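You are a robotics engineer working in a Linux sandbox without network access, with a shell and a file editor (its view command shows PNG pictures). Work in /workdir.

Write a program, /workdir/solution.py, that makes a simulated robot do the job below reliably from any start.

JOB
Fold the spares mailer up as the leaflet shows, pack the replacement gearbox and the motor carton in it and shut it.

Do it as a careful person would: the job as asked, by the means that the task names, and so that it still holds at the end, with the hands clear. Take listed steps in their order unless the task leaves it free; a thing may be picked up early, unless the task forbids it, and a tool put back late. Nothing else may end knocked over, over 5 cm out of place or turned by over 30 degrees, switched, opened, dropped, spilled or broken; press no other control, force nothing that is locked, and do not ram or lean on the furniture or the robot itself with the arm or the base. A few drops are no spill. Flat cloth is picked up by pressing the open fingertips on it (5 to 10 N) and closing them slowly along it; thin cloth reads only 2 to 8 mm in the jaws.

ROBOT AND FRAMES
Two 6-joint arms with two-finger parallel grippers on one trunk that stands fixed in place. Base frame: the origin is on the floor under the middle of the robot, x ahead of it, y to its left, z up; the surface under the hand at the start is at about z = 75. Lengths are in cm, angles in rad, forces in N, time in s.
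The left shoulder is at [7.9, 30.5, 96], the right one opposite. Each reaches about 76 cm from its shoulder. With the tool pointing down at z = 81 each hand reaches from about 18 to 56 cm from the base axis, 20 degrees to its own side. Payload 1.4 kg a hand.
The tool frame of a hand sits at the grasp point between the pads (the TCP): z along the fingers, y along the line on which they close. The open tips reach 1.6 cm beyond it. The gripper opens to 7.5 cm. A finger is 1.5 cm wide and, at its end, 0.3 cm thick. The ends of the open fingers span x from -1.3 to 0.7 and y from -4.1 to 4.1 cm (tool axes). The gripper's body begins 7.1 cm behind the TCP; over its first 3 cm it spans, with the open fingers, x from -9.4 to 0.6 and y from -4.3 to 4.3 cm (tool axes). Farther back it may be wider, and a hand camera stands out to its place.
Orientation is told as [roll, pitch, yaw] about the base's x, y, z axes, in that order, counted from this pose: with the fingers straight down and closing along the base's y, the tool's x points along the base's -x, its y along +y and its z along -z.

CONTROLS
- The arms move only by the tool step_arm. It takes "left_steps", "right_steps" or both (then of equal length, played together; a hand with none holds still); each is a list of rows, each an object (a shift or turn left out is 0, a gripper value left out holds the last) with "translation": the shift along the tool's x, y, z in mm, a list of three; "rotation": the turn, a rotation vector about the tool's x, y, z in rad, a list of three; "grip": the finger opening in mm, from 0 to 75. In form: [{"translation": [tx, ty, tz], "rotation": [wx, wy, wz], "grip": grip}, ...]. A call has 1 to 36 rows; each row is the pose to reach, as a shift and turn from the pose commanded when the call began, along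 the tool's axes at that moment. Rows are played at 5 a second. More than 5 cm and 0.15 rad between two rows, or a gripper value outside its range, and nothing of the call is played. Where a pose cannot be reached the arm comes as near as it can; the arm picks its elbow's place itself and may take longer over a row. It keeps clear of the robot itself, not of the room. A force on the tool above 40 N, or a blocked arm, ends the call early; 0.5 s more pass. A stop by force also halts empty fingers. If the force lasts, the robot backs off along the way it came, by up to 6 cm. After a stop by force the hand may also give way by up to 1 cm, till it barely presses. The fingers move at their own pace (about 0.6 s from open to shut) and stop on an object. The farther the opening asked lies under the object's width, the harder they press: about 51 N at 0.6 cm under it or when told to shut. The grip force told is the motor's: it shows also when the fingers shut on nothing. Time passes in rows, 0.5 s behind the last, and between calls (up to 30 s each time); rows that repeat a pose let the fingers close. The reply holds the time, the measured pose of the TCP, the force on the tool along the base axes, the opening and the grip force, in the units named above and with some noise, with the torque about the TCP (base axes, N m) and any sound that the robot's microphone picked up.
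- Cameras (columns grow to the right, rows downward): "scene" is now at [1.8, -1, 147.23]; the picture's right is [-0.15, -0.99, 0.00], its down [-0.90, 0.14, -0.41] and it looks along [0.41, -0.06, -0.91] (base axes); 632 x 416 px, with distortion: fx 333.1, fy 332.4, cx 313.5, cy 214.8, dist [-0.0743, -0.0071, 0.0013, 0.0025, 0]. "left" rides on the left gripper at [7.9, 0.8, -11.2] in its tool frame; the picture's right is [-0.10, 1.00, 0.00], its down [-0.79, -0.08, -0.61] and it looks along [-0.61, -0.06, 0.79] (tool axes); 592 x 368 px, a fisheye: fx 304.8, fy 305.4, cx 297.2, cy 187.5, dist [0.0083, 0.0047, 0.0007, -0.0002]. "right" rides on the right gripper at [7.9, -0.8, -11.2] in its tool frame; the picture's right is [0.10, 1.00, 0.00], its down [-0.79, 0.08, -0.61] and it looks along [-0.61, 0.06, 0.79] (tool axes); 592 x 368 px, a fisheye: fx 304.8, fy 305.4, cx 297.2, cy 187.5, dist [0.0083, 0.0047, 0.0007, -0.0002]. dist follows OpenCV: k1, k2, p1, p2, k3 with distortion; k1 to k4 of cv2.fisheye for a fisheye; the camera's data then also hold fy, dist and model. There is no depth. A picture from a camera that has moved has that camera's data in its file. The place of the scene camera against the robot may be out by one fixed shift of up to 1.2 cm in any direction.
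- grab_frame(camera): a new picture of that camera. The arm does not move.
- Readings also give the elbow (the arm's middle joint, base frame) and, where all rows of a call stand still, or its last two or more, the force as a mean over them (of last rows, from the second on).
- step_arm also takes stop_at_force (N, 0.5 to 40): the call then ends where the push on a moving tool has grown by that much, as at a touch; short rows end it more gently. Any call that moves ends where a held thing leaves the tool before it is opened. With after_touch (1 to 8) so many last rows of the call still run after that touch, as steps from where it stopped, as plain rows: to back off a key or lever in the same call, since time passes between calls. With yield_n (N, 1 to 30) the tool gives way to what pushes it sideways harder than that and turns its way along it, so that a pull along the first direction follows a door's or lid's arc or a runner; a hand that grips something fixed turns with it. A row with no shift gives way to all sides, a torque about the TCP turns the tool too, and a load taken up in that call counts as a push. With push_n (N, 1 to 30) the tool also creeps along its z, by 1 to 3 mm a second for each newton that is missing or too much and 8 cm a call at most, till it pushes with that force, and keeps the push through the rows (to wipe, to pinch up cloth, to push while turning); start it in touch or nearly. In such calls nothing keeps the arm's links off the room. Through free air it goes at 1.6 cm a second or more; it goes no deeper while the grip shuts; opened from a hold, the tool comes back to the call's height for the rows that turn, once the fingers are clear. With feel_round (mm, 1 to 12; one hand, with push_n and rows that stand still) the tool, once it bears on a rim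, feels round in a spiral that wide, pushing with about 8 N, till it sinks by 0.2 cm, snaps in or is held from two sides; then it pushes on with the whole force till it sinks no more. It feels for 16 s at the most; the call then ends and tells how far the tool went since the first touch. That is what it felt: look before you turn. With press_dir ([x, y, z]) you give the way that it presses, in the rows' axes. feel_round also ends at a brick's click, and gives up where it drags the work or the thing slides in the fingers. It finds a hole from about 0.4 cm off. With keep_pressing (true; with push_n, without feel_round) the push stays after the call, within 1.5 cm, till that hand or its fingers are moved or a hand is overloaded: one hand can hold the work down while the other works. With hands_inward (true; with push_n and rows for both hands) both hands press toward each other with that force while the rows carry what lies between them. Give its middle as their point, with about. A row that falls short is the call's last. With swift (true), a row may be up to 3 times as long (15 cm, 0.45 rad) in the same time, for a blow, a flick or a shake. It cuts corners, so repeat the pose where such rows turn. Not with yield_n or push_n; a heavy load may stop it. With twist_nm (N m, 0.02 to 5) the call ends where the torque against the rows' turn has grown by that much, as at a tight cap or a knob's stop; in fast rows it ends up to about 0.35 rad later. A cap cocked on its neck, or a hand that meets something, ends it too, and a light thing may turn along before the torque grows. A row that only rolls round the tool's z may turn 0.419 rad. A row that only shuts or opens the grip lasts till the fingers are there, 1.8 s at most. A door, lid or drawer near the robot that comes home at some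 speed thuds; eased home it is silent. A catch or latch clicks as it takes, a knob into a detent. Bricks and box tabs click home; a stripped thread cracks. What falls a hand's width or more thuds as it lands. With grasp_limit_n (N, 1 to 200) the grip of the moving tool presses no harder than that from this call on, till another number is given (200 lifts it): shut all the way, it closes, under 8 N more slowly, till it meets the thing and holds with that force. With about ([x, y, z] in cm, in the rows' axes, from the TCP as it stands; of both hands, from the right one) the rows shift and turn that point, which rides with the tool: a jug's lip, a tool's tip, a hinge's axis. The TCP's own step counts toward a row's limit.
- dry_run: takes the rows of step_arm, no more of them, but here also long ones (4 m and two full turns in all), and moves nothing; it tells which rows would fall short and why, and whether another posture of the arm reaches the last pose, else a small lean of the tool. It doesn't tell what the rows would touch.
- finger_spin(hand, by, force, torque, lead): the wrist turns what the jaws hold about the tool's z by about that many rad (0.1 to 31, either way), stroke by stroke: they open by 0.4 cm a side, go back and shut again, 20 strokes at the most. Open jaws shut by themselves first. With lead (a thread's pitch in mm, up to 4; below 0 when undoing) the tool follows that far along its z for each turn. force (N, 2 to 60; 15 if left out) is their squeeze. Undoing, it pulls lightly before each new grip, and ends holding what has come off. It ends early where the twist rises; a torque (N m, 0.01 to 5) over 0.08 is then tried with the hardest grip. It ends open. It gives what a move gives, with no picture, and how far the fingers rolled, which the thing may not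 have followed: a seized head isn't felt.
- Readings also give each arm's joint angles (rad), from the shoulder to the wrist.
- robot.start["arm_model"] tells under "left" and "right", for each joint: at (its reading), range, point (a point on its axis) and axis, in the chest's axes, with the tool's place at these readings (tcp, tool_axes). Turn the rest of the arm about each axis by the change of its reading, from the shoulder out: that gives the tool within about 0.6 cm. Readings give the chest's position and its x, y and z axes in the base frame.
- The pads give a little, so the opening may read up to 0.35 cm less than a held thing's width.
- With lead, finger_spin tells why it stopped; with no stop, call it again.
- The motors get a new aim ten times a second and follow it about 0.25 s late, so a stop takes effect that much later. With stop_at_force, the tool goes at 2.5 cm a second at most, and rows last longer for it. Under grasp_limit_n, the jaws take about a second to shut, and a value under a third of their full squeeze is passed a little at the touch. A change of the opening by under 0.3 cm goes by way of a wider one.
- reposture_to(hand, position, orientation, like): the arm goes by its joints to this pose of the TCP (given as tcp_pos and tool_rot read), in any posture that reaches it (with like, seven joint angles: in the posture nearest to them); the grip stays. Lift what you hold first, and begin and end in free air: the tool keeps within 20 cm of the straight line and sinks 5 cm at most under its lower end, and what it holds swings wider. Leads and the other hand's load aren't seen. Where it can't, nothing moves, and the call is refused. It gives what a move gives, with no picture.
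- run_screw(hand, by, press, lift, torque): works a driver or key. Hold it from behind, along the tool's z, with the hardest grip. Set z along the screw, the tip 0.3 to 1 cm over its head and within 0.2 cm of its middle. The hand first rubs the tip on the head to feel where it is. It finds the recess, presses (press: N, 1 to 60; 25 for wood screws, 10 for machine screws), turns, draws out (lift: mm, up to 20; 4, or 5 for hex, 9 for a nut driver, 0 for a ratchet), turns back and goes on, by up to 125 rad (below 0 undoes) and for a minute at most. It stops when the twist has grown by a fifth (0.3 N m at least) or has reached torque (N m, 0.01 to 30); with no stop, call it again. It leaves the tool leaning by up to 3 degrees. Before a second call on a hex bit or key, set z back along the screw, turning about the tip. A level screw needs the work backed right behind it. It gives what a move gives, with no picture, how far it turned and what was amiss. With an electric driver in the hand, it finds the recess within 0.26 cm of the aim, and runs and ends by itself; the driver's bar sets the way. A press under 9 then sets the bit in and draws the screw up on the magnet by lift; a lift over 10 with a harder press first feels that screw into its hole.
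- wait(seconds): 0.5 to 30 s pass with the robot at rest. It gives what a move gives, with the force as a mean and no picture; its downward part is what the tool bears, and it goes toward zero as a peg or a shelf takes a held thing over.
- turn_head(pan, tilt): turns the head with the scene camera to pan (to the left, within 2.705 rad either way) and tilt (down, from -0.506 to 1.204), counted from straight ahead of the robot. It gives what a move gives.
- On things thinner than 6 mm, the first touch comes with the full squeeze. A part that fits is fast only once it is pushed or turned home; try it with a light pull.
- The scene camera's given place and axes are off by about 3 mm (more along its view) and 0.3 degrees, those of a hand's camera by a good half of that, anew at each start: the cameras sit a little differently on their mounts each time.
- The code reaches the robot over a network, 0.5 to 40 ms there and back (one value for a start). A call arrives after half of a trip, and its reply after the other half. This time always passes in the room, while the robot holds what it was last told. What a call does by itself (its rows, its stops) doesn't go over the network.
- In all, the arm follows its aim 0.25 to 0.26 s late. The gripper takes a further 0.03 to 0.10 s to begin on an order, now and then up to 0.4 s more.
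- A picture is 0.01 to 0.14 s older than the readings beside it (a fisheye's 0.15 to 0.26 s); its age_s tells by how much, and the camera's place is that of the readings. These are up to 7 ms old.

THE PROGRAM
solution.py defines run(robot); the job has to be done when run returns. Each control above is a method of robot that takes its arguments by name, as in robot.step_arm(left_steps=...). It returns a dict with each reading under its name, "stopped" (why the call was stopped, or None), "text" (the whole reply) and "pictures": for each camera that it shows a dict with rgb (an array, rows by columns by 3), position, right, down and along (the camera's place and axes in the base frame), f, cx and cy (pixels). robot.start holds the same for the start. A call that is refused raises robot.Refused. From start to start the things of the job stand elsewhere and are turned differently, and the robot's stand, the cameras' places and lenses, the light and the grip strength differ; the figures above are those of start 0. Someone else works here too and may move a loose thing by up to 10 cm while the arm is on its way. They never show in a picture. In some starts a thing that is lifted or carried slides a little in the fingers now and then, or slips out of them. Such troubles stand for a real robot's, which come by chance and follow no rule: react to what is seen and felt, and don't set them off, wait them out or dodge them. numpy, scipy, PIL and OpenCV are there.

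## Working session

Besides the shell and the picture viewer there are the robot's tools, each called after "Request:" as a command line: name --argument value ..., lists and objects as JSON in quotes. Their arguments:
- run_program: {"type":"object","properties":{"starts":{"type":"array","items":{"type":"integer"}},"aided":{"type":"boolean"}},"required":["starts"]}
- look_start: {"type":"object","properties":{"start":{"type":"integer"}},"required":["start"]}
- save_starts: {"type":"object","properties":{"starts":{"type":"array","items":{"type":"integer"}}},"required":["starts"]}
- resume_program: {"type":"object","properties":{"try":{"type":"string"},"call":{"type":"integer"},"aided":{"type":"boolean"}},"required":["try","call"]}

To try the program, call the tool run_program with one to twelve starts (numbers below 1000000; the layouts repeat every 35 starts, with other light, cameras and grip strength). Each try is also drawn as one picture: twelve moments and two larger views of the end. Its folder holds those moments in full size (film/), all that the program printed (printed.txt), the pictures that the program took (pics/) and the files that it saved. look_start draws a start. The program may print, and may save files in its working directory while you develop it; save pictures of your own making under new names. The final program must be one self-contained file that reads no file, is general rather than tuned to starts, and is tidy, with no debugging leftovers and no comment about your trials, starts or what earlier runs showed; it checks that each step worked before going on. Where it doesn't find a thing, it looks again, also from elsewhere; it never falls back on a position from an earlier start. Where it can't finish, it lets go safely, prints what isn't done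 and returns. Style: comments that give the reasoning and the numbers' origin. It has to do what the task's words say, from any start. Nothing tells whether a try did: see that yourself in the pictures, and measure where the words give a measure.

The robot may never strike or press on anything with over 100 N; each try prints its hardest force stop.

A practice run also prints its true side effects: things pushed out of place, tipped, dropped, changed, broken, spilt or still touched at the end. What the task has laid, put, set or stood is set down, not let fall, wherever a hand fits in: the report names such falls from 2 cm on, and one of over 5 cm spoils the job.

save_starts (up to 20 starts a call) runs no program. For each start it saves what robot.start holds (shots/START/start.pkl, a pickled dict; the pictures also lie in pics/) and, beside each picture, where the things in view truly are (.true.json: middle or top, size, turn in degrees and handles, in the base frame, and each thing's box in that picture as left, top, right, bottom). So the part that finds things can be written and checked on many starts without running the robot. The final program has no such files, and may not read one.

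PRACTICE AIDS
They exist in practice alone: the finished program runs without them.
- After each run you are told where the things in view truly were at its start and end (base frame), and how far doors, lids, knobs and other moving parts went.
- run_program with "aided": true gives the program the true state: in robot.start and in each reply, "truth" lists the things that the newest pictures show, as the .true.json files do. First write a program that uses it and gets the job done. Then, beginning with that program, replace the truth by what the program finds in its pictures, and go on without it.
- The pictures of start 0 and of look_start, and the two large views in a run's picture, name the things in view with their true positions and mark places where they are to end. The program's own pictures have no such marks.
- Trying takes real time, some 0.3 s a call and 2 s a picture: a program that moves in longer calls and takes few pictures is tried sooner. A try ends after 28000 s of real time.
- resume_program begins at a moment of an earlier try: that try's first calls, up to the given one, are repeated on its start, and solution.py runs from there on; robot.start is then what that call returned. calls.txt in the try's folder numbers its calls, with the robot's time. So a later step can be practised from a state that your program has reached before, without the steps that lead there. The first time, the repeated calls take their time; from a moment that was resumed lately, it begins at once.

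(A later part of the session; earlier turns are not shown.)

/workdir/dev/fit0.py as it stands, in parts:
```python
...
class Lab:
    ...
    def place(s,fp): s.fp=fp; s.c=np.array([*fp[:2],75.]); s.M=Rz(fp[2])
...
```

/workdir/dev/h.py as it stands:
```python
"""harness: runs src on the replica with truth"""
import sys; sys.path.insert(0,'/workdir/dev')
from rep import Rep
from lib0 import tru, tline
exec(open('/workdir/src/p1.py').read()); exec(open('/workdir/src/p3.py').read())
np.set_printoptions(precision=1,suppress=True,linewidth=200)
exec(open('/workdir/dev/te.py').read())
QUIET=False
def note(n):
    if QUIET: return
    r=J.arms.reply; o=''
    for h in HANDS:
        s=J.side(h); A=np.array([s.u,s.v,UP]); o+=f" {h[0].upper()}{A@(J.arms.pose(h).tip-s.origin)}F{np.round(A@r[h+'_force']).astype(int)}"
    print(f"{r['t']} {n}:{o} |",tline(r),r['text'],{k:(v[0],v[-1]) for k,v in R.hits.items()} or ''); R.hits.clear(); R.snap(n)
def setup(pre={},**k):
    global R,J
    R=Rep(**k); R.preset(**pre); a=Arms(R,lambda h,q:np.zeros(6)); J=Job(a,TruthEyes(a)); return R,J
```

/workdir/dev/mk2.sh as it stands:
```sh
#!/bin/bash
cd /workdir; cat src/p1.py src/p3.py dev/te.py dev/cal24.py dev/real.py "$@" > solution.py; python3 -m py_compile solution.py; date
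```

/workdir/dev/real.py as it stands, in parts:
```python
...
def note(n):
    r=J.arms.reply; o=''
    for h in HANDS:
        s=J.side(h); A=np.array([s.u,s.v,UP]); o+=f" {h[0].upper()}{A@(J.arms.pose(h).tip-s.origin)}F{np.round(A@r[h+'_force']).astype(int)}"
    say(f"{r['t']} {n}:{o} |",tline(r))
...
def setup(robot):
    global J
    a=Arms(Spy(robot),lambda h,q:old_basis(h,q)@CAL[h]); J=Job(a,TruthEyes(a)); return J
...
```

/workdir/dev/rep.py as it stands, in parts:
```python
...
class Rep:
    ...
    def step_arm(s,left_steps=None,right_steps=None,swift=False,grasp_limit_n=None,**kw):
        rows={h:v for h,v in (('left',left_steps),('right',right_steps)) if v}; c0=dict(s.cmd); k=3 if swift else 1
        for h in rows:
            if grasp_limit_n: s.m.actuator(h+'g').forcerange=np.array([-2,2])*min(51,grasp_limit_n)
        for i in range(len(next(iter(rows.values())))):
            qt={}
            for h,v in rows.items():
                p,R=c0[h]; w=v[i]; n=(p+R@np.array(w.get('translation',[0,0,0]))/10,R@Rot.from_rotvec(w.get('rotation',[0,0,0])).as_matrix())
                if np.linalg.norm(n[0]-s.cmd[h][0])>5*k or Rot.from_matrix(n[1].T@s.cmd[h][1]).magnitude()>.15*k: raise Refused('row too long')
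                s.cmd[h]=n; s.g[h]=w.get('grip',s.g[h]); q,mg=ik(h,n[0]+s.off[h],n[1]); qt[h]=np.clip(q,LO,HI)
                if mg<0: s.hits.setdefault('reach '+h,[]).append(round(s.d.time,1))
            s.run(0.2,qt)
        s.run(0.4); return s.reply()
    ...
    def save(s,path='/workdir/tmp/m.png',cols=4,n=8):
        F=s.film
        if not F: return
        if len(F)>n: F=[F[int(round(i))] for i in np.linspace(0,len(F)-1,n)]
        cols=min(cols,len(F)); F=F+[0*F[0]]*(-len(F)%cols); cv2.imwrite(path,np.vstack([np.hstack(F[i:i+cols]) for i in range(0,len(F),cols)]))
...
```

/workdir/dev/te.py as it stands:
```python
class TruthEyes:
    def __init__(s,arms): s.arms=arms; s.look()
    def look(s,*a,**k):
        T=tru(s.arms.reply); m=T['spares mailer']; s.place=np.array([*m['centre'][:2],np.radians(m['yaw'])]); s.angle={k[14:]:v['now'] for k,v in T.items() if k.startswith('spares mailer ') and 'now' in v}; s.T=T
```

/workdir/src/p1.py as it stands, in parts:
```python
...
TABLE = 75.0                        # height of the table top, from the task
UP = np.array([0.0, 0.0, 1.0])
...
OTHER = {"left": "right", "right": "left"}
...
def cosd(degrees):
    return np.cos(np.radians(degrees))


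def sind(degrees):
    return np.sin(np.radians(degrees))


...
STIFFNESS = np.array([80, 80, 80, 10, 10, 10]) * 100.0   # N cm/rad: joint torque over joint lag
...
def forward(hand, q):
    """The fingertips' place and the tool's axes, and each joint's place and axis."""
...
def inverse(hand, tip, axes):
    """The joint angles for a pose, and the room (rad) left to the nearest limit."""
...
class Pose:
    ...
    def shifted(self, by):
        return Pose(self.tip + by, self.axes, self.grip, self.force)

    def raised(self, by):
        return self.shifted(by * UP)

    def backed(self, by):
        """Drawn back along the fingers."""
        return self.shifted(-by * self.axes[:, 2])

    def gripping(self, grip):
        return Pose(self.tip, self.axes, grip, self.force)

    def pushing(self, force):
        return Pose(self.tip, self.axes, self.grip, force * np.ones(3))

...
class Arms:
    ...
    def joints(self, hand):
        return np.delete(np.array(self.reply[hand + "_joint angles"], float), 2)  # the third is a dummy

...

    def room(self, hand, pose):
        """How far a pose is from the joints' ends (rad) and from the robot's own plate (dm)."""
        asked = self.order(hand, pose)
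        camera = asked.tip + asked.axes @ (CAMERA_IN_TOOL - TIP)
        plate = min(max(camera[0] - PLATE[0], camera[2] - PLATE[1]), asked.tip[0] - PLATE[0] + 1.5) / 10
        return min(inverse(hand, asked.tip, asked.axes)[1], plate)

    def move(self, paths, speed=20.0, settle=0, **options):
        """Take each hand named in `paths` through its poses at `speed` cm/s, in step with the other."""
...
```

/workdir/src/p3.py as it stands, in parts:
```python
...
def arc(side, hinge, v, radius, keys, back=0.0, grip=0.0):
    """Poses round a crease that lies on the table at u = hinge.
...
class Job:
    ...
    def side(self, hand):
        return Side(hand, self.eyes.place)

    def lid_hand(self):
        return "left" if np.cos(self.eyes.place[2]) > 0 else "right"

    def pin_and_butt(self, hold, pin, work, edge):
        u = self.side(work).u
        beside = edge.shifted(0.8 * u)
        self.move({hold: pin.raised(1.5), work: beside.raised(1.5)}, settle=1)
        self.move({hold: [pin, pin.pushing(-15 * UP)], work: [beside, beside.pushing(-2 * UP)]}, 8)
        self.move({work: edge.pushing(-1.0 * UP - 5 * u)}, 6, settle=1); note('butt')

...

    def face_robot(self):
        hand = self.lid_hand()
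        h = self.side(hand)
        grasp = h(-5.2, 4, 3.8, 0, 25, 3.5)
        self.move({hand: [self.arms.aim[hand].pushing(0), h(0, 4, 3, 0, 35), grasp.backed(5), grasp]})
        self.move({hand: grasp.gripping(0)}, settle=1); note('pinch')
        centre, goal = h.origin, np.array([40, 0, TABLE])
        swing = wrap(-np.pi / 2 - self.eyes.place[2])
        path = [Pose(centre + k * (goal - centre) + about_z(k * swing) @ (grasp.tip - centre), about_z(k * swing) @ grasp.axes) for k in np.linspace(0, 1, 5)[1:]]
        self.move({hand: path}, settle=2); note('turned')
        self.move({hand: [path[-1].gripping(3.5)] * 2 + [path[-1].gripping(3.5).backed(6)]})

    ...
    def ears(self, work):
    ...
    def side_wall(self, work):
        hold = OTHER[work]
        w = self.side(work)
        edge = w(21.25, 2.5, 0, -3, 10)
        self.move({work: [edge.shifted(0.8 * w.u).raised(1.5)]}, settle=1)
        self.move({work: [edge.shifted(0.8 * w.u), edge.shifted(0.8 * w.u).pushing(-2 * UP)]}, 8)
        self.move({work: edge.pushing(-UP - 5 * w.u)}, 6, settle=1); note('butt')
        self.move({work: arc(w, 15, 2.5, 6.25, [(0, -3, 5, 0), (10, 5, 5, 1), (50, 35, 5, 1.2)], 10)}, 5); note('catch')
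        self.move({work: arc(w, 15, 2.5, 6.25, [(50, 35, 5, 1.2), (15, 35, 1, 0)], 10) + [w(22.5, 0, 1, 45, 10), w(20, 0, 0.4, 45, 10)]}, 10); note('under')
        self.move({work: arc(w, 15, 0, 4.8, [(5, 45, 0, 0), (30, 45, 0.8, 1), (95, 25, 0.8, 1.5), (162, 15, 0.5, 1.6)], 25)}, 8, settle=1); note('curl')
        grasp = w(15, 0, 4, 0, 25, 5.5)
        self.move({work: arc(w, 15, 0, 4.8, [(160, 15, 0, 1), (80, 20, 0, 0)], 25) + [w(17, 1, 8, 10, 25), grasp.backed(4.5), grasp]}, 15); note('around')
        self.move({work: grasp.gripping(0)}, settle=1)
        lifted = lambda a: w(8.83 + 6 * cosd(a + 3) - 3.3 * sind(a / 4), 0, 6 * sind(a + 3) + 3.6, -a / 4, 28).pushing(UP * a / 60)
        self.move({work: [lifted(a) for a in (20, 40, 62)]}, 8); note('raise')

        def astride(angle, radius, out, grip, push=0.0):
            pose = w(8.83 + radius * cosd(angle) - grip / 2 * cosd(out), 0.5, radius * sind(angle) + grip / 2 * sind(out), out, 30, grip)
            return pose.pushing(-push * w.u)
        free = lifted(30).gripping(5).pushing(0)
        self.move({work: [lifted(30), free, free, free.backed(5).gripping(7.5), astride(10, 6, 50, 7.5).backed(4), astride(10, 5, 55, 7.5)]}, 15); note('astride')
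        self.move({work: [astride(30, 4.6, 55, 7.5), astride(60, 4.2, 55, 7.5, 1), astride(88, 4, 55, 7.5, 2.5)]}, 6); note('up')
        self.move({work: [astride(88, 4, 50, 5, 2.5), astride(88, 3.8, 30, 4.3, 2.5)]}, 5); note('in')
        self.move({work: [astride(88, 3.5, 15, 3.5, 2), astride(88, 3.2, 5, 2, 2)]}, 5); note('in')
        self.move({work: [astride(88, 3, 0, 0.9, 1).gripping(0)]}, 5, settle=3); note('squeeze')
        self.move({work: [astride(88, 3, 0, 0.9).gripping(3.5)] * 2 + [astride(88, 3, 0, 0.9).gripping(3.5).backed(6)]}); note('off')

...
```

View /workdir/tmp/m.png

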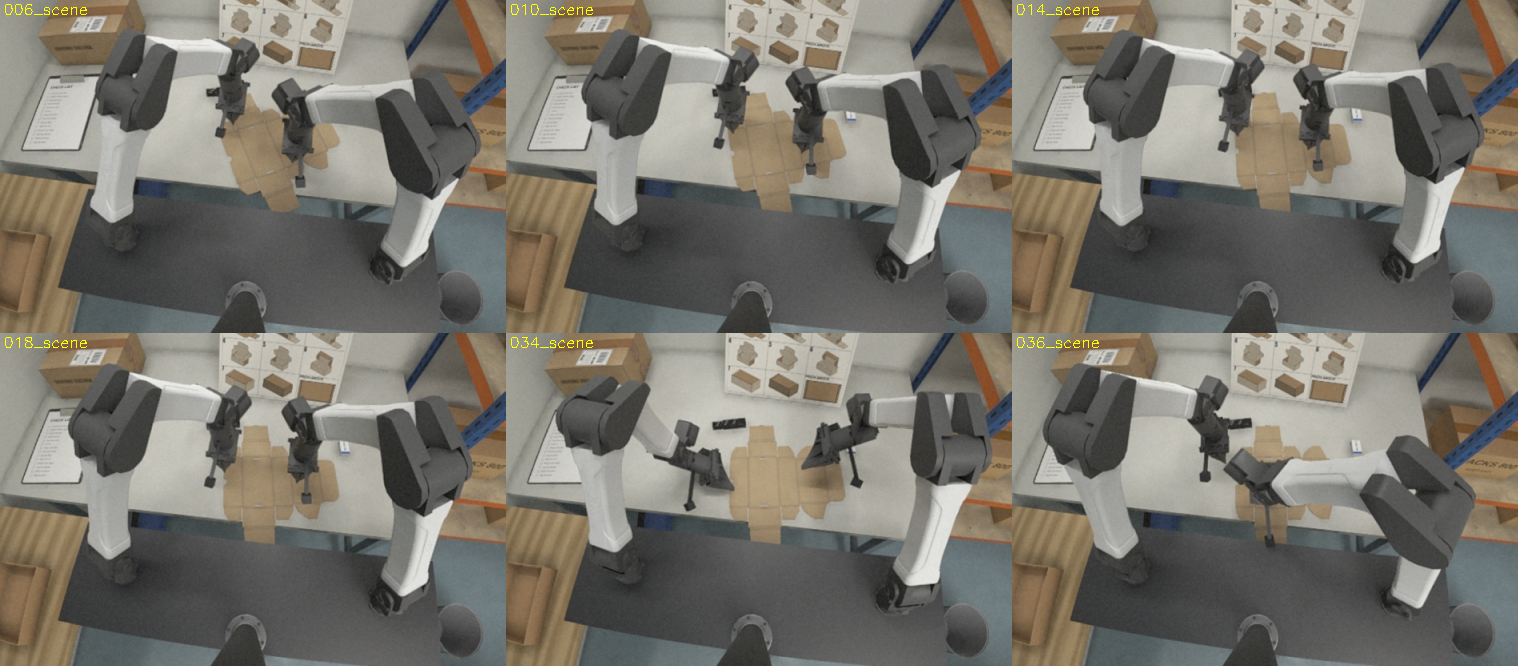

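```bash
cd /workdir && python3 - <<'E'
s=open('src/p1.py').read()
s=s.replace('''    def room(self, hand, pose):''','''    def exerted(self, hand):
        """The force at the fingertips, from how far the joints lag; friction blurs each lag alike."""
        q, sent = self.joints(hand), self.sent[hand]
        tip, _, places, spins = forward(hand, q)
        lag = inverse(hand, sent.tip, sent.axes)[0] - q
        return np.linalg.lstsq(np.cross(spins, tip - places) / STIFFNESS[:, None], lag, rcond=None)[0]

    def room(self, hand, pose):''')
open('src/p1.py','w').write(s)
for f in ('dev/real.py','dev/h.py'):
    s=open(f).read().replace("F{np.round(A@r[h+'_force']).astype(int)}","F{A@J.arms.exerted(h)}"); open(f,'w').write(s)
s=open('dev/rep.py').read()
s=s.replace('''                if mg<0: s.hits''','''                cm=n[0]+n[1]@[7.9,0,-11.2]
                if cm[0]<19 and cm[2]<88: s.hits.setdefault('plate '+h,[]).append(round(s.d.time,1))
                if mg<0: s.hits''')
open('dev/rep.py','w').write(s)
s=open('src/p3.py').read()
a=s.index('    def pin_and_butt'); b=s.index('    def face_robot')
s=s[:a]+'''    def get_under(self, work, hinge, length, v, lift, back=10):
        """Slip a fingertip under the edge of a flat flap; `lift` is the force that bends its crease."""
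        w = self.side(work)
        edge = w(hinge + length + 0.2, v, 0, -3, back)
        beside = edge.shifted(0.8 * w.u)
        self.move({work: beside.raised(1.5)}, settle=1)
        self.move({work: [beside, beside.pushing(-2 * UP)]}, 8)
        self.move({work: edge.pushing(-UP - 6 * w.u)}, 6, settle=1); note('butt')
        rise = lambda z: np.degrees(np.arcsin(z / length))
        keys = [(0, -3, 6, 0), (rise(1), 0, 6, lift), (rise(2), 12, 6, lift), (rise(3), 30, 4, lift), (rise(3.2), 48, 2.5, lift)]
        self.move({work: arc(w, hinge, v, length + 0.2, keys[:3], back)}, 5); note('lift')
        self.move({work: arc(w, hinge, v, length + 0.2, keys[2:], back)}, 5); note('roll')

    def back_wall(self):
        work = self.lid_hand()
        hold = OTHER[work]
        w, h = self.side(work), self.side(hold)
        pin = h(2, 0, 0.3, 45)
        self.move({hold: [pin.raised(8), pin.raised(1.5), pin, pin.pushing(-15 * UP)], work: w(26, 0, 6, -3, 10)})
        self.get_under(work, 4.65, 20.2, 0, 0.6)
        self.move({work: arc(w, 4.65, 0, 16.5, [(5, 50, 0, 0), (12, 50, 0, 1), (45, 35, 0, 1.2), (85, 0, 0, 1.2)], 10)}, 12); note('up')
        self.move({work: arc(w, 4.65, 0, 16.5, [(85, 0, 0, 1.2), (35, 40, 0, 0)], 10) + [w(21, 0, 7, 55), w(15, 0, 4.5, 62)]}); note('down')
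        self.move({hold: [pin, h(2, 0, 2, 45), h(9, 2.5, 2, 50), h(9, 2.5, 0.3, 50), h(9, 2.5, 0.3, 50).pushing(-12 * UP)]}); note('hop')
        self.move({work: arc(w, 4.65, 0, 10, [(20, 65, 0, 0), (60, 60, 0.5, 0.5), (90, 45, 1, 1.8), (143, 15, 0.5, 2.4)])}, 12, settle=2); note('140')
        self.move({work: arc(w, 4.65, 0, 10, [(142, 15, 0, 1.6), (90, 45, 0, 0), (55, 55, 0, 0)])}, 15); note('off')

    def front_wall(self):
        hold = self.lid_hand()
        work = OTHER[hold]
        w, h = self.side(work), self.side(hold)
        more = 2 * (self.eyes.place[0] - 40)
        pin = h(1.2, 1.5, 0.3, 0, 32 + more)
        self.move({hold: [h(18, 6, 16, 20, 10), h(13, 14, 22, 0, 25), h(-2, 12, 20, 0, 30), h(-2, 3, 5, 0, 32 + more), pin.raised(1.5), pin, pin.pushing(-15 * UP)],
                   work: [self.arms.aim[work].pushing(0), self.arms.aim[work].pushing(0).raised(2), w(15, -5, 5, 10, 10)]}); note('pre')
        self.get_under(work, 4.65, 5.85, -5, 3, 8 + more)
        self.move({work: arc(w, 4.65, -5, 4.7, [(25, 48, 0, 0), (35, 45, 1, 3), (95, 40, 1, 4), (145, 30, 1, 5.5)], 10)}, 6, settle=2); note('140')
        self.move({work: arc(w, 4.65, -5, 4.7, [(140, 30, 0, 3.5), (50, 45, 0, 0)], 10) + [w(13, -2, 4, 40), w(24, 0, 12, 20)]}, 20); note('off')

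'''+s[b:]
s=s.replace("np.array([40, 0, TABLE])","np.array([42, 0, TABLE])")
open('src/p3.py','w').write(s)
E
cat > tmp/t.py <<'E'
exec(open('/workdir/dev/h.py').read())
for My in (.75,1.4):
  R,J=setup(pose=(38,2,180),items=((45,45,0),(45,-45,0)),My=My); R.views=[(90,10)]
  J.back_wall(); J.eyes.look(); J.front_wall(); J.eyes.look(); J.face_robot()
R.save(n=16)
E
python3 tmp/t.py
```

```text
6.7 butt: L[2.2 0.1 0.4]F[ -1.8  -0.2 -16.1] R[25.   0.1  0.1]F[-5.6 -0.3 -2. ] | M[38.02, 2.04, 75.13] 180.0 tilt0   
7.9 lift: L[2.2 0.1 0.4]F[ -1.8  -0.2 -16.1] R[24.9  0.1  1.9]F[-6.3 -0.3  0.2] | M[38.02, 2.06, 75.13] 180.0 tilt0 B=2 LID=4 T=2  
9.5 roll: L[2.2 0.1 0.4]F[ -1.6  -0.2 -16. ] R[24.7  0.1  3.2]F[-2.4  0.   0.7] | M[38.03, 2.08, 75.13] 180.0 tilt0 B=5 LID=5 T=2  
13.5 up: L[ 2.5 -0.   0.4]F[ -2.9  -0.1 -16.8] R[ 5.1 -0.2 16.7]F[ 0.6 -0.  -0.3] | M[38.17, 2.56, 75.13] -178.5 tilt0 LID=12 T=35  
16.9 down: L[ 2.4 -0.   0.4]F[ -2.4  -0.1 -16.5] R[15.1 -0.   4.5]F[-1.6 -0.5 -0.2] | M[38.18, 2.57, 75.13] -178.5 tilt0 LID=12 T=35  
18.9 hop: L[9.1 2.4 0.4]F[ -1.6  -0.2 -12.7] R[15.1 -0.1  4.5]F[-1.3 -0.4 -0.2] | M[38.18, 2.56, 75.14] -178.5 tilt0 LID=12 T=35  
22.3 140: L[9.1 2.4 0.4]F[ -1.4  -0.2 -12.7] R[-3.7  0.1  5.5]F[ 0.5 -0.  -0.3] | M[38.2, 2.56, 75.14] -178.4 tilt0 B=-0 LID=34 T=36  
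24.7 off: L[9.1 2.4 0.4]F[ -1.3  -0.1 -12.6] R[10.4 -0.1  8.3]F[-0.9 -0.2  0. ] | M[38.2, 2.56, 75.14] -178.4 tilt0 B=-0 LID=30 T=35  
30.1 pre: L[15.  -5.1  5. ]F[0.4 0.2 0.2] R[1.4 1.6 0.6]F[ -0.7  -1.  -17.4] | M[38.2, 2.56, 75.13] -178.4 tilt0 LID=35 T=35  
33.3 butt: L[10.7 -4.9  0.1]F[-5.6 -0.1 -1.2] R[1.4 1.6 0.6]F[ -0.7  -1.  -17.4] | M[38.2, 2.54, 75.13] -178.5 tilt0 LID=35 T=35  
34.7 lift: L[10.2 -5.1  2.1]F[-6.9  0.   0.8] R[1.5 1.6 0.6]F[ -0.8  -1.  -17.4] | M[38.25, 2.43, 75.13] -179.1 tilt0 F=20 LID=35 T=35  
36.5 roll: L[ 8.4 -4.9  4.5]F[-0.7 -0.3  0.1] R[1.5 1.6 0.6]F[ -0.7  -1.  -17.4] | M[38.25, 2.41, 75.13] -179.2 tilt0 F=11 LID=36 T=35  
39.9 140: L[ 1.  -5.1  2.1]F[-1.1  0.7 -3. ] R[1.5 1.6 0.6]F[ -0.6  -1.  -17.3] | M[38.23, 2.39, 75.13] -179.3 tilt0 F=10 LID=36 T=35  {'hands': (39.0, 39.9)}
43.3 off: L[23.7 -0.1 11.9]F[1.  0.3 1. ] R[1.5 1.6 0.6]F[ -0.7  -0.9 -17.3] | M[38.23, 2.39, 75.14] -179.3 tilt0 F=10 LID=36 T=35  {'hands': (39.9, 40.1)}
45.9 pinch: L[23.9  0.3 11.9]F[0.8 0.2 0.8] R[-5.   4.1  3.8]F[-0.5  0.1 -0.3] | M[38.23, 2.39, 75.13] -179.3 tilt0 F=10 LID=36 T=35  
49.1 turned: L[24.   0.3 11.9]F[0.7 0.2 0.7] R[6.3 1.4 3.9]F[-0.2  0.4 -0.3] | M[38.23, 2.39, 75.13] -179.3 tilt0 F=10 LID=36 T=35  
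6.7 butt: L[2.2 0.1 0.4]F[ -1.8  -0.2 -16.1] R[25.   0.1  0.1]F[-5.6 -0.3 -2. ] | M[38.02, 2.03, 75.13] -180.0 tilt0   
7.9 lift: L[2.2 0.1 0.4]F[ -1.8  -0.2 -16.1] R[24.9  0.1  1.9]F[-6.3 -0.2  0.3] | M[38.02, 2.06, 75.13] 180.0 tilt0 B=3 LID=3 T=1  
9.5 roll: L[2.2 0.1 0.4]F[ -1.6  -0.2 -16. ] R[24.7  0.1  3.2]F[-2.4  0.1  1. ] | M[38.03, 2.08, 75.13] 180.0 tilt0 B=5 LID=4 T=2  
13.5 up: L[ 2.7 -0.1  0.4]F[ -3.9  -0.1 -17.5] R[ 5.1 -0.2 16.7]F[ 0.6 -0.  -0.3] | M[38.28, 2.75, 75.13] -177.0 tilt0 LID=33  
16.9 down: L[ 2.6 -0.1  0.4]F[ -3.4  -0.  -17.1] R[15.2 -0.1  4.7]F[-2.1 -0.6 -0.7] | M[38.29, 2.76, 75.13] -176.9 tilt0 LID=25 T=-1  
18.9 hop: L[9.1 2.3 0.4]F[ -1.5  -0.2 -12.6] R[15.1 -0.2  4.7]F[-1.6 -0.2 -0.5] | M[38.25, 2.7, 75.18] -176.7 tilt1 F=1 B=-2 LID=26 T=-1  
22.3 140: L[9.1 2.3 0.4]F[ -1.4  -0.1 -12.7] R[-3.5  0.5  6.2]F[-0.7 -0.6 -2.5] | M[38.29, 2.74, 75.13] -176.5 tilt0 B=7 LID=111 T=7  
24.7 off: L[9.1 2.3 0.4]F[ -1.3  -0.1 -12.6] R[10.6 -0.7  8.8]F[-3.5  0.4 -1.8] | M[38.29, 2.75, 75.17] -176.6 tilt0 B=-1 LID=48 T=-1  
30.1 pre: L[15.  -5.   4.9]F[0.5 0.2 0.6] R[1.4 1.6 0.6]F[ -0.7  -1.  -17.4] | M[38.29, 2.75, 75.13] -176.6 tilt0 LID=58  
33.3 butt: L[10.7 -4.9  0.1]F[-5.6 -0.1 -1.2] R[1.4 1.6 0.6]F[ -0.7  -1.  -17.4] | M[38.29, 2.73, 75.13] -176.6 tilt0 LID=59  
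34.7 lift: L[ 7.1 -5.6  3.2]F[-0.8 -0.   0.3] R[1.6 1.6 0.6]F[ -0.8  -0.9 -17.4] | M[38.41, 2.52, 75.13] -178.0 tilt0 LID=59  
36.5 roll: L[ 8.4 -4.9  4.5]F[-0.7 -0.3  0.1] R[1.6 1.6 0.6]F[ -0.8  -0.9 -17.4] | M[38.41, 2.52, 75.14] -178.0 tilt0 LID=59  
39.9 140: L[ 1.  -5.1  2.1]F[-1.   0.7 -3. ] R[1.6 1.6 0.6]F[ -0.7  -0.9 -17.3] | M[38.39, 2.5, 75.14] -178.0 tilt0 LID=59  {'hands': (38.7, 39.9)}
43.3 off: L[23.7 -0.1 11.9]F[1.1 0.2 1. ] R[1.6 1.6 0.6]F[ -0.7  -0.9 -17.3] | M[38.39, 2.51, 75.14] -178.0 tilt0 LID=59  {'hands': (39.9, 40.1)}
45.9 pinch: L[24.   0.6 11.9]F[0.9 0.2 0.9] R[-5.   4.1  3.8]F[-0.5  0.1 -0.2] | M[38.39, 2.51, 75.13] -178.0 tilt0 LID=59  
49.1 turned: L[24.   0.6 11.9]F[0.7 0.2 0.8] R[6.5 1.8 3.9]F[-0.5  0.3 -0.5] | M[40.32, 1.5, 75.15] -162.3 tilt0 LID=56  
```

View /workdir/tmp/m.png

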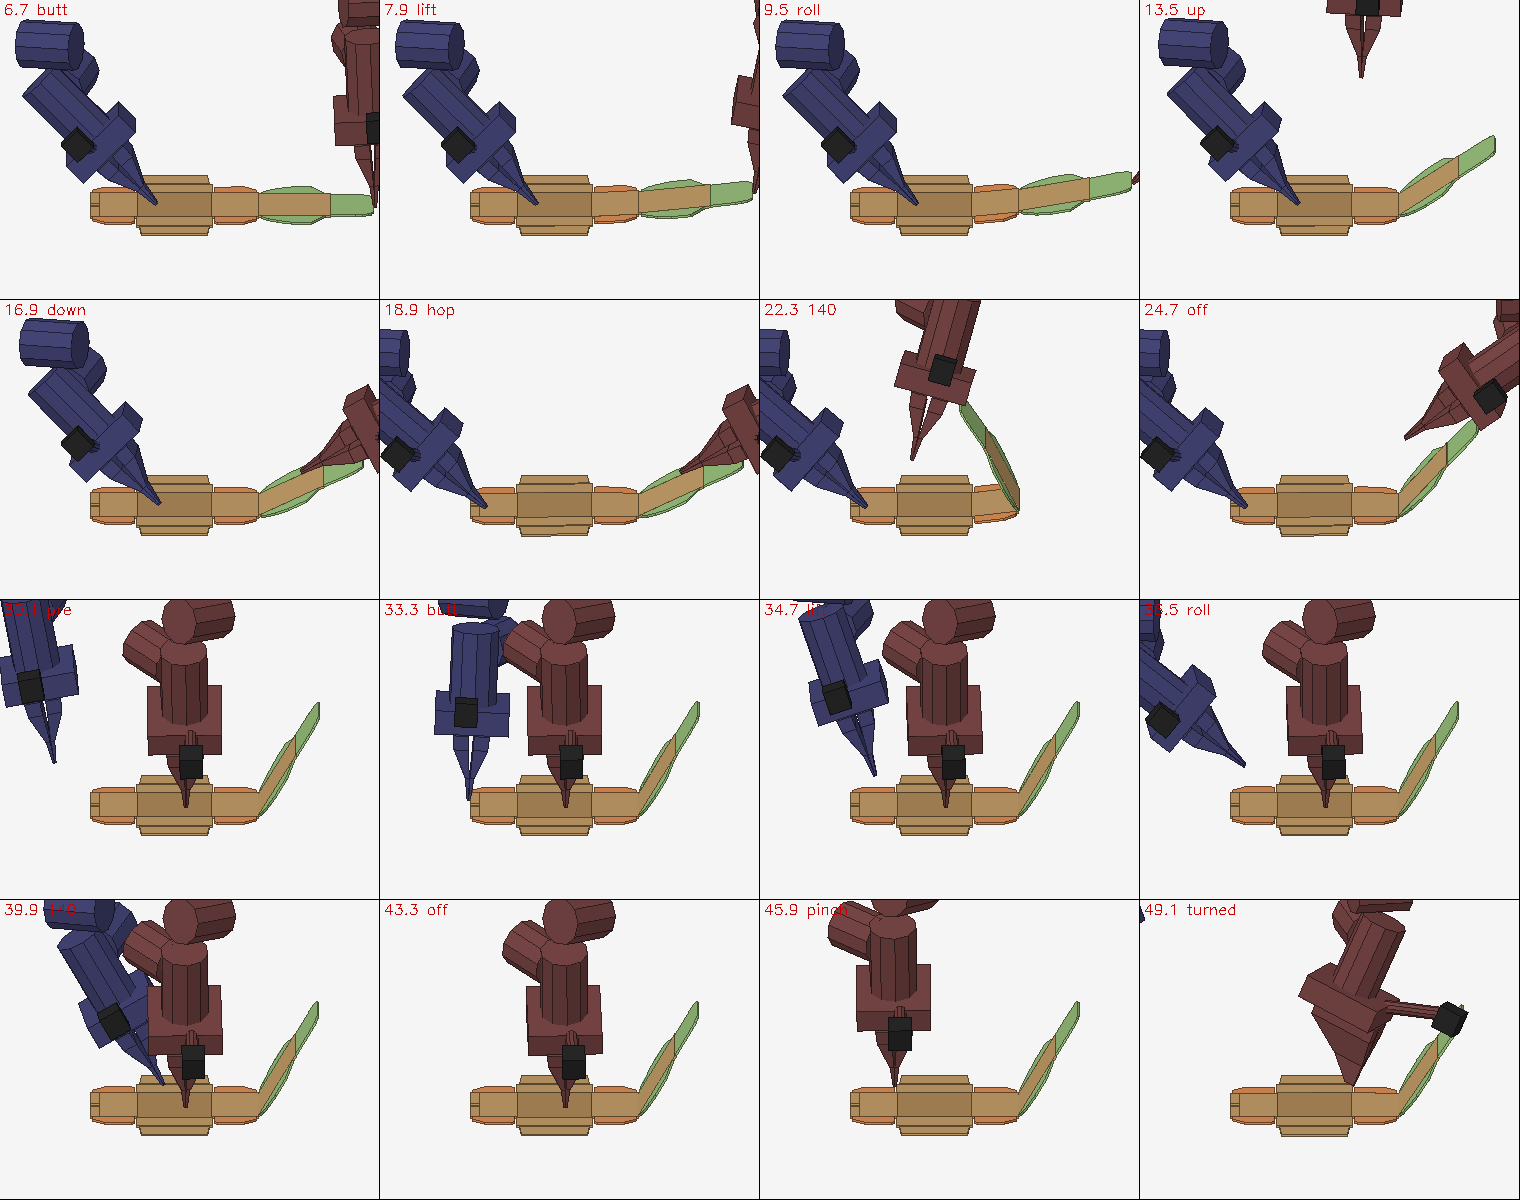

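```bash
cd /workdir && python3 - <<'E'
s=open('src/p3.py').read()
a=s.index('    def get_under'); b=s.index('    def face_robot')
s=s[:a]+'''    def get_under(self, work, hinge, length, v, lift, back=10):
        """Get a fingertip under the edge of a flat flap; `lift` is the force that bends its crease."""
        w = self.side(work)
        edge = w(hinge + length + 0.2, v, 0, -3, back)
        beside = edge.shifted(0.8 * w.u)
        self.move({work: beside.raised(1.5)}, settle=1)
        self.move({work: [beside, beside.pushing(-2 * UP)]}, 8)
        butt = 3 + 2 * lift
        self.move({work: edge.pushing(-UP - butt * w.u)}, 6, settle=1); note('butt')
        keys = [(0, -3, butt, 0), (12, 3, butt, lift), (48, 25, butt, lift), (18, 30, 1, 0)]
        self.move({work: arc(w, hinge, v, length + 0.2, keys[:3], back)}, 6); note('lift')
        self.move({work: arc(w, hinge, v, length + 0.2, keys[2:], back) + [w(hinge + length + 1.5, v, 1, 45, back), w(hinge + length + 1, v, 0.5, 45, back), w(hinge + length - 1, v, 0.5, 45, back)]}, 10); note('under')

    def press(self, pin, force=15):
        return [pin.raised(1.5), pin, pin.pushing(-force * UP)]

    def lift_off(self, hand, by=2):
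        pose = self.arms.aim[hand].pushing(0)
        return [pose, pose.raised(by)]

    def back_wall(self):
        work = self.lid_hand()
        hold = OTHER[work]
        w, h = self.side(work), self.side(hold)
        self.move({hold: [h(-8, 0, 8, 45, 10)] + self.press(h(-12, 0, 0.3, 45, 10)), work: w(26, 0, 6, -3, 10)})
        self.get_under(work, 19.5, 5.35, 0, 2.2)
        self.move({work: arc(w, 19.5, 0, 4.3, [(5, 45, 0, 0), (30, 45, 0.5, 2), (95, 40, 1, 3)], 10)}, 6, settle=1); note('95')
        self.move({work: arc(w, 19.5, 0, 4.3, [(95, 40, 1, 3), (125, 30, 1, 3)], 10)}, 6, settle=1); note('125')
        self.move({work: arc(w, 19.5, 0, 4.3, [(125, 30, 1, 3), (160, 15, 1, 4)], 10)}, 6, settle=1); note('160')

        def on_tuck(wall, tuck, pull=0.0):
            u = 4.65 + 14.85 * cosd(wall) + 3.4 * cosd(wall + tuck)
            z = 14.85 * sind(wall) + 3.4 * sind(wall + tuck)
            return w(u, 0, z, 90 - wall - tuck, 5 + wall / 4).pushing(pull * (cosd(wall + 35) * w.u + sind(wall + 35) * UP))
        grasp = on_tuck(0, 70).gripping(3.5)
        self.move({work: arc(w, 19.5, 0, 4.3, [(140, 25, 1, 3), (60, 35, 0, 0)], 10) + [w(24, 0, 7, 25, 5), grasp.backed(4), grasp]}, 12); note('around')
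        self.move({work: grasp.gripping(0), hold: self.lift_off(hold) + self.press(h(2, 0, 0.3, 45))}, settle=1)
        self.move({work: [on_tuck(a, 70 - a * 0.6, 2) for a in range(10, 80, 15)]}, 15); note('carry')
        rest = on_tuck(35, 60)
        self.move({work: [on_tuck(55, 40), rest] + [rest.gripping(3)] * 2 + [rest.gripping(3).backed(4), w(22, 0, 16, 30), w(22, 0, 8, 60), w(14, 0, 4, 65)],
                   hold: [self.arms.aim[hold]] * 4 + self.lift_off(hold) + self.press(h(9, 2.5, 0.3, 50), 12)}); note('under')
        self.move({work: arc(w, 4.65, 0, 10, [(25, 65, 0, 0), (60, 60, 0.5, 0.5), (90, 45, 0.7, 1.3)])}, 12, settle=1); note('90')
        self.move({work: arc(w, 4.65, 0, 10, [(90, 45, 0.7, 1.3), (143, 15, 0.5, 1.8)])}, 12, settle=2); note('140')
        self.move({work: arc(w, 4.65, 0, 10, [(142, 15, 0, 1.6), (90, 45, 0, 0), (55, 55, 0, 0)])}, 15); note('off')

    def front_wall(self):
        hold = self.lid_hand()
        work = OTHER[hold]
        w, h = self.side(work), self.side(hold)
        more = 2 * (self.eyes.place[0] - 40)
        pin = h(1.2, 3, 0.3, 0, 35 + more)
        self.move({hold: [h(18, 6, 16, 20, 10), h(13, 12, 24, 0, 25), h(-3, 12, 22, 0, 30), h(-3, 4, 5, 0, 35 + more)] + self.press(pin),
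                   work: self.lift_off(work) + [w(18, -6, 5, 20, 10)]}); note('pre')
        self.get_under(work, 4.65, 5.85, -6, 2.4, 8 + more)
        self.move({work: arc(w, 4.65, -6, 4.7, [(5, 45, 0, 0), (30, 45, 0.5, 2), (95, 42, 1, 3)], 10)}, 6, settle=1); note('95')
        self.move({work: arc(w, 4.65, -6, 4.7, [(95, 42, 1, 3), (145, 42, 1, 4.5)], 10)}, 6, settle=2); note('140')
        self.move({work: arc(w, 4.65, -6, 4.7, [(140, 42, 0, 3.5), (50, 45, 0, 0)], 10) + [w(13, -2, 4, 40), w(24, 0, 12, 20)]}, 20); note('off')

'''+s[b:]
a=s.index("        edge = w(21.25, 2.5, 0, -3, 10)"); b=s.index("        self.move({work: arc(w, 15, 0, 4.8, [(5, 45")
s=s[:a]+"        self.get_under(work, 15, 6.05, 2.5, 1.2)\n"+s[b:]
open('src/p3.py','w').write(s)
E
cat > tmp/t.py <<'E'
exec(open('/workdir/dev/h.py').read())
for My in (.9,):
  R,J=setup(pose=(39,2,180),items=((45,45,0),(45,-45,0)),My=My); R.views=[(90,10)]
  J.back_wall(); J.eyes.look(); J.front_wall(); J.eyes.look(); J.face_robot(); J.eyes.look(); R.views=[(0,10)]; J.ears('right'); J.eyes.look(); J.side_wall('right')
R.save(n=16)
E
python3 tmp/t.py
```

```text
7.5 butt: L[-11.8   0.5   0.4]F[ -2.2  -0.9 -17. ] R[25.1  0.1  0.1]F[-7.1 -0.2 -2. ] | M[39.01, 1.99, 75.13] -180.0 tilt0   
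9.1 lift: L[-11.8   0.5   0.4]F[ -2.1  -0.9 -17. ] R[24.   0.1  3.3]F[-7.7  0.3 -0.8] | M[39.01, 2.02, 75.13] -180.0 tilt0 T=36  
10.9 under: L[-11.8   0.5   0.4]F[ -1.9  -0.9 -16.9] R[24.1  0.1  0.3]F[-0.7 -0.6  0.1] | M[39.01, 2.02, 75.13] -180.0 tilt0 T=15  
13.5 95: L[-11.8   0.5   0.4]F[ -1.8  -0.9 -16.8] R[19.5  0.1  4.1]F[-4.2 -0.4 -1.6] | M[39.01, 2.04, 75.13] -179.9 tilt0 T=94  
14.7 125: L[-11.8   0.5   0.4]F[ -1.7  -0.9 -16.8] R[17.4  0.1  3.3]F[-2.4 -0.  -2.5] | M[39.01, 2.04, 75.13] -179.9 tilt0 T=128  
16.1 160: L[-11.8   0.5   0.4]F[ -1.7  -0.9 -16.7] R[16.8  0.   2.7]F[ -5.3  -1.9 -15. ] | M[39.01, 2.05, 75.13] -179.9 tilt0 T=140  
19.3 around: L[-11.9   0.4   0.4]F[ -1.5  -0.8 -16.6] R[20.7  0.1  3.4]F[-0.2 -0.3 -1.6] | M[39.01, 2.07, 75.13] -179.9 tilt0 T=79  
24.3 carry: L[ 2.2 -0.1  0.4]F[ -1.2   0.1 -15.9] R[10.   0.  17.2]F[-1.5  0.3  2.4] | M[39.03, 2.13, 75.13] 179.9 tilt0 B=63 LID=5 T=32  
29.5 under: L[9.  2.5 0.4]F[ -0.9  -0.3 -12.3] R[14.1 -0.1  4. ]F[-1.5 -0.4 -0.1] | M[39.03, 2.19, 75.13] 179.8 tilt0 B=28 T=76  
31.5 90: L[9.  2.5 0.4]F[ -0.8  -0.3 -12.3] R[ 4.7  0.  10. ]F[-1.   0.  -1.1] | M[39.03, 2.21, 75.52] 179.8 tilt5 F=5 B=83 LID=6 T=76  
33.5 140: L[9.  2.5 0.4]F[ -0.7  -0.2 -12.3] R[-3.  -0.   6.1]F[-1.1 -0.  -2.5] | M[39.03, 2.22, 75.5] 179.8 tilt5 F=4 B=138 LID=8 T=77 lbe=-1 rbe=-1  
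35.9 off: L[9.  2.5 0.4]F[ -0.5  -0.2 -12.3] R[10.4 -0.   8.2]F[-0.7 -0.3  0.2] | M[39.03, 2.2, 75.13] 179.8 tilt0 B=78 LID=0 T=77  
41.1 pre: L[17.7 -6.   4.9]F[1.  0.3 0.9] R[1.4 3.1 0.6]F[ -0.8  -1.5 -17.9] | M[39.01, 2.2, 75.13] 179.8 tilt0 B=73 LID=-0 T=77  
44.9 butt: L[10.  -6.4  0.1]F[-6.4  0.3 -1. ] R[1.7 3.2 0.6]F[ -0.9  -1.6 -18.2] | M[39.0, 1.74, 75.13] 177.1 tilt0 B=72 T=77  
46.5 lift: L[ 6.2 -5.2  4.1]F[-0.2 -0.2  0.7] R[1.9 3.2 0.6]F[ -1.2  -1.6 -18.5] | M[39.05, 1.33, 75.13] 174.7 tilt0 F=4 B=72 T=77  
48.5 under: L[ 9.7 -6.2  0.7]F[-1.4 -0.3 -0.9] R[1.9 3.2 0.6]F[ -1.1  -1.8 -18.5] | M[38.99, 1.33, 75.13] 174.7 tilt0 F=4 B=72 T=77  
51.1 95: L[ 3.5 -5.6  4.8]F[ 0.1  0.1 -0.6] R[1.9 3.2 0.6]F[ -1.1  -1.9 -18.6] | M[38.92, 1.33, 75.13] 174.6 tilt0 F=3 B=72 T=77  
52.9 140: L[ 1.3 -4.7  1.2]F[-0.9 -0.5 -1.2] R[1.8 3.3 0.6]F[ -1.   -2.  -18.6] | M[38.88, 1.33, 75.13] 174.5 tilt0 F=3 B=72 T=77  
56.3 off: L[23.7 -0.1 11.9]F[0.9 0.3 0.8] R[1.8 3.3 0.6]F[ -1.   -2.1 -18.7] | M[38.8, 1.32, 75.13] 174.4 tilt0 F=3 B=72 T=77  
58.9 pinch: L[24.6  2.  11.9]F[0.7 0.3 0.7] R[-5.   4.1  3.8]F[-0.5  0.1 -0.4] | M[38.8, 1.32, 75.13] 174.4 tilt0 F=3 B=73 T=77  
62.9 turned: L[24.6  2.  11.9]F[0.6 0.3 0.6] R[5.5 1.4 3.9]F[-0.4  0.4 -0.6] | M[43.37, 0.06, 75.35] -160.4 tilt3 F=3 B=70 LID=-1 T=77 rw=-1  
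68.1 pin: L[6.2 0.4 0.4]F[ -1.6  -1.  -18.1] R[17.  -6.6  3.3]F[-1.5 -0.  -0.6] | M[50.33, -10.97, 79.61] -134.5 tilt75 F=4 B=75 T=81  {'reach right': (66.7, 67.5)}
71.3 back ear: L[6.2 0.4 0.4]F[ -1.7  -1.  -18.1] R[ 5.9 -3.1  2.7]F[ 0.  -0.7 -0.4] | M[47.7, -7.28, 79.57] -145.6 tilt72 F=4 B=72 T=79  {'reach right': (68.1, 68.1)}
72.9 out: L[6.2 0.4 0.4]F[ -1.7  -1.1 -18.1] R[14.6  7.6  2.4]F[1.1 0.3 0.7] | M[47.73, -7.32, 79.58] -145.6 tilt73 F=4 B=73 T=78  
76.5 front ear: L[6.2 0.4 0.4]F[ -1.7  -1.1 -18.1] R[5.6 3.4 2.4]F[ 0.1  0.7 -0.9] | M[47.01, -6.78, 79.53] -147.8 tilt71 F=4 B=72 T=77  
78.9 out: L[6.2 0.4 0.4]F[ -1.7  -1.2 -18.1] R[13.7  3.8  7. ]F[0.8 0.8 0.7] | M[47.07, -6.88, 79.57] -147.8 tilt73 F=4 B=73 T=77  
82.5 butt: L[10.3  2.3  0.4]F[ -1.8  -1.  -18.1] R[19.3  2.3  0.4]F[-2.1  0.1 -3.1] | M[53.22, -15.18, 90.32] -145.2 tilt130 F=4 B=80 LID=-2 T=52  
84.1 lift: L[10.3  2.3  0.4]F[ -1.8  -1.  -18.1] R[16.5  3.1  3.3]F[-1.4  2.4  1.2] | M[47.82, -6.86, 79.56] -146.4 tilt72 F=4 B=73 LID=-1 T=74  {'reach right': (83.3, 83.5)}Traceback (most recent call last):
  File "/workdir/tmp/t.py", line 4, in <module>
    J.back_wall(); J.eyes.look(); J.front_wall(); J.eyes.look(); J.face_robot(); J.eyes.look(); R.views=[(0,10)]; J.ears('right'); J.eyes.look(); J.side_wall('right')
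                                                                                                                                                  ~~~~~~~~~~~^^^^^^^^^
  File "<string>", line 148, in side_wall
  File "<string>", line 68, in get_under
  File "<string>", line 197, in move
  File "<string>", line 209, in _play
  File "/workdir/dev/rep.py", line 124, in step_arm
    if np.linalg.norm(n[0]-s.cmd[h][0])>5*k or Rot.from_matrix(n[1].T@s.cmd[h][1]).magnitude()>.15*k: raise Refused('row too long')
                                                                                                      ^^^^^^^^^^^^^^^^^^^^^^^^^^^^^
rep.Refused: row too long
```

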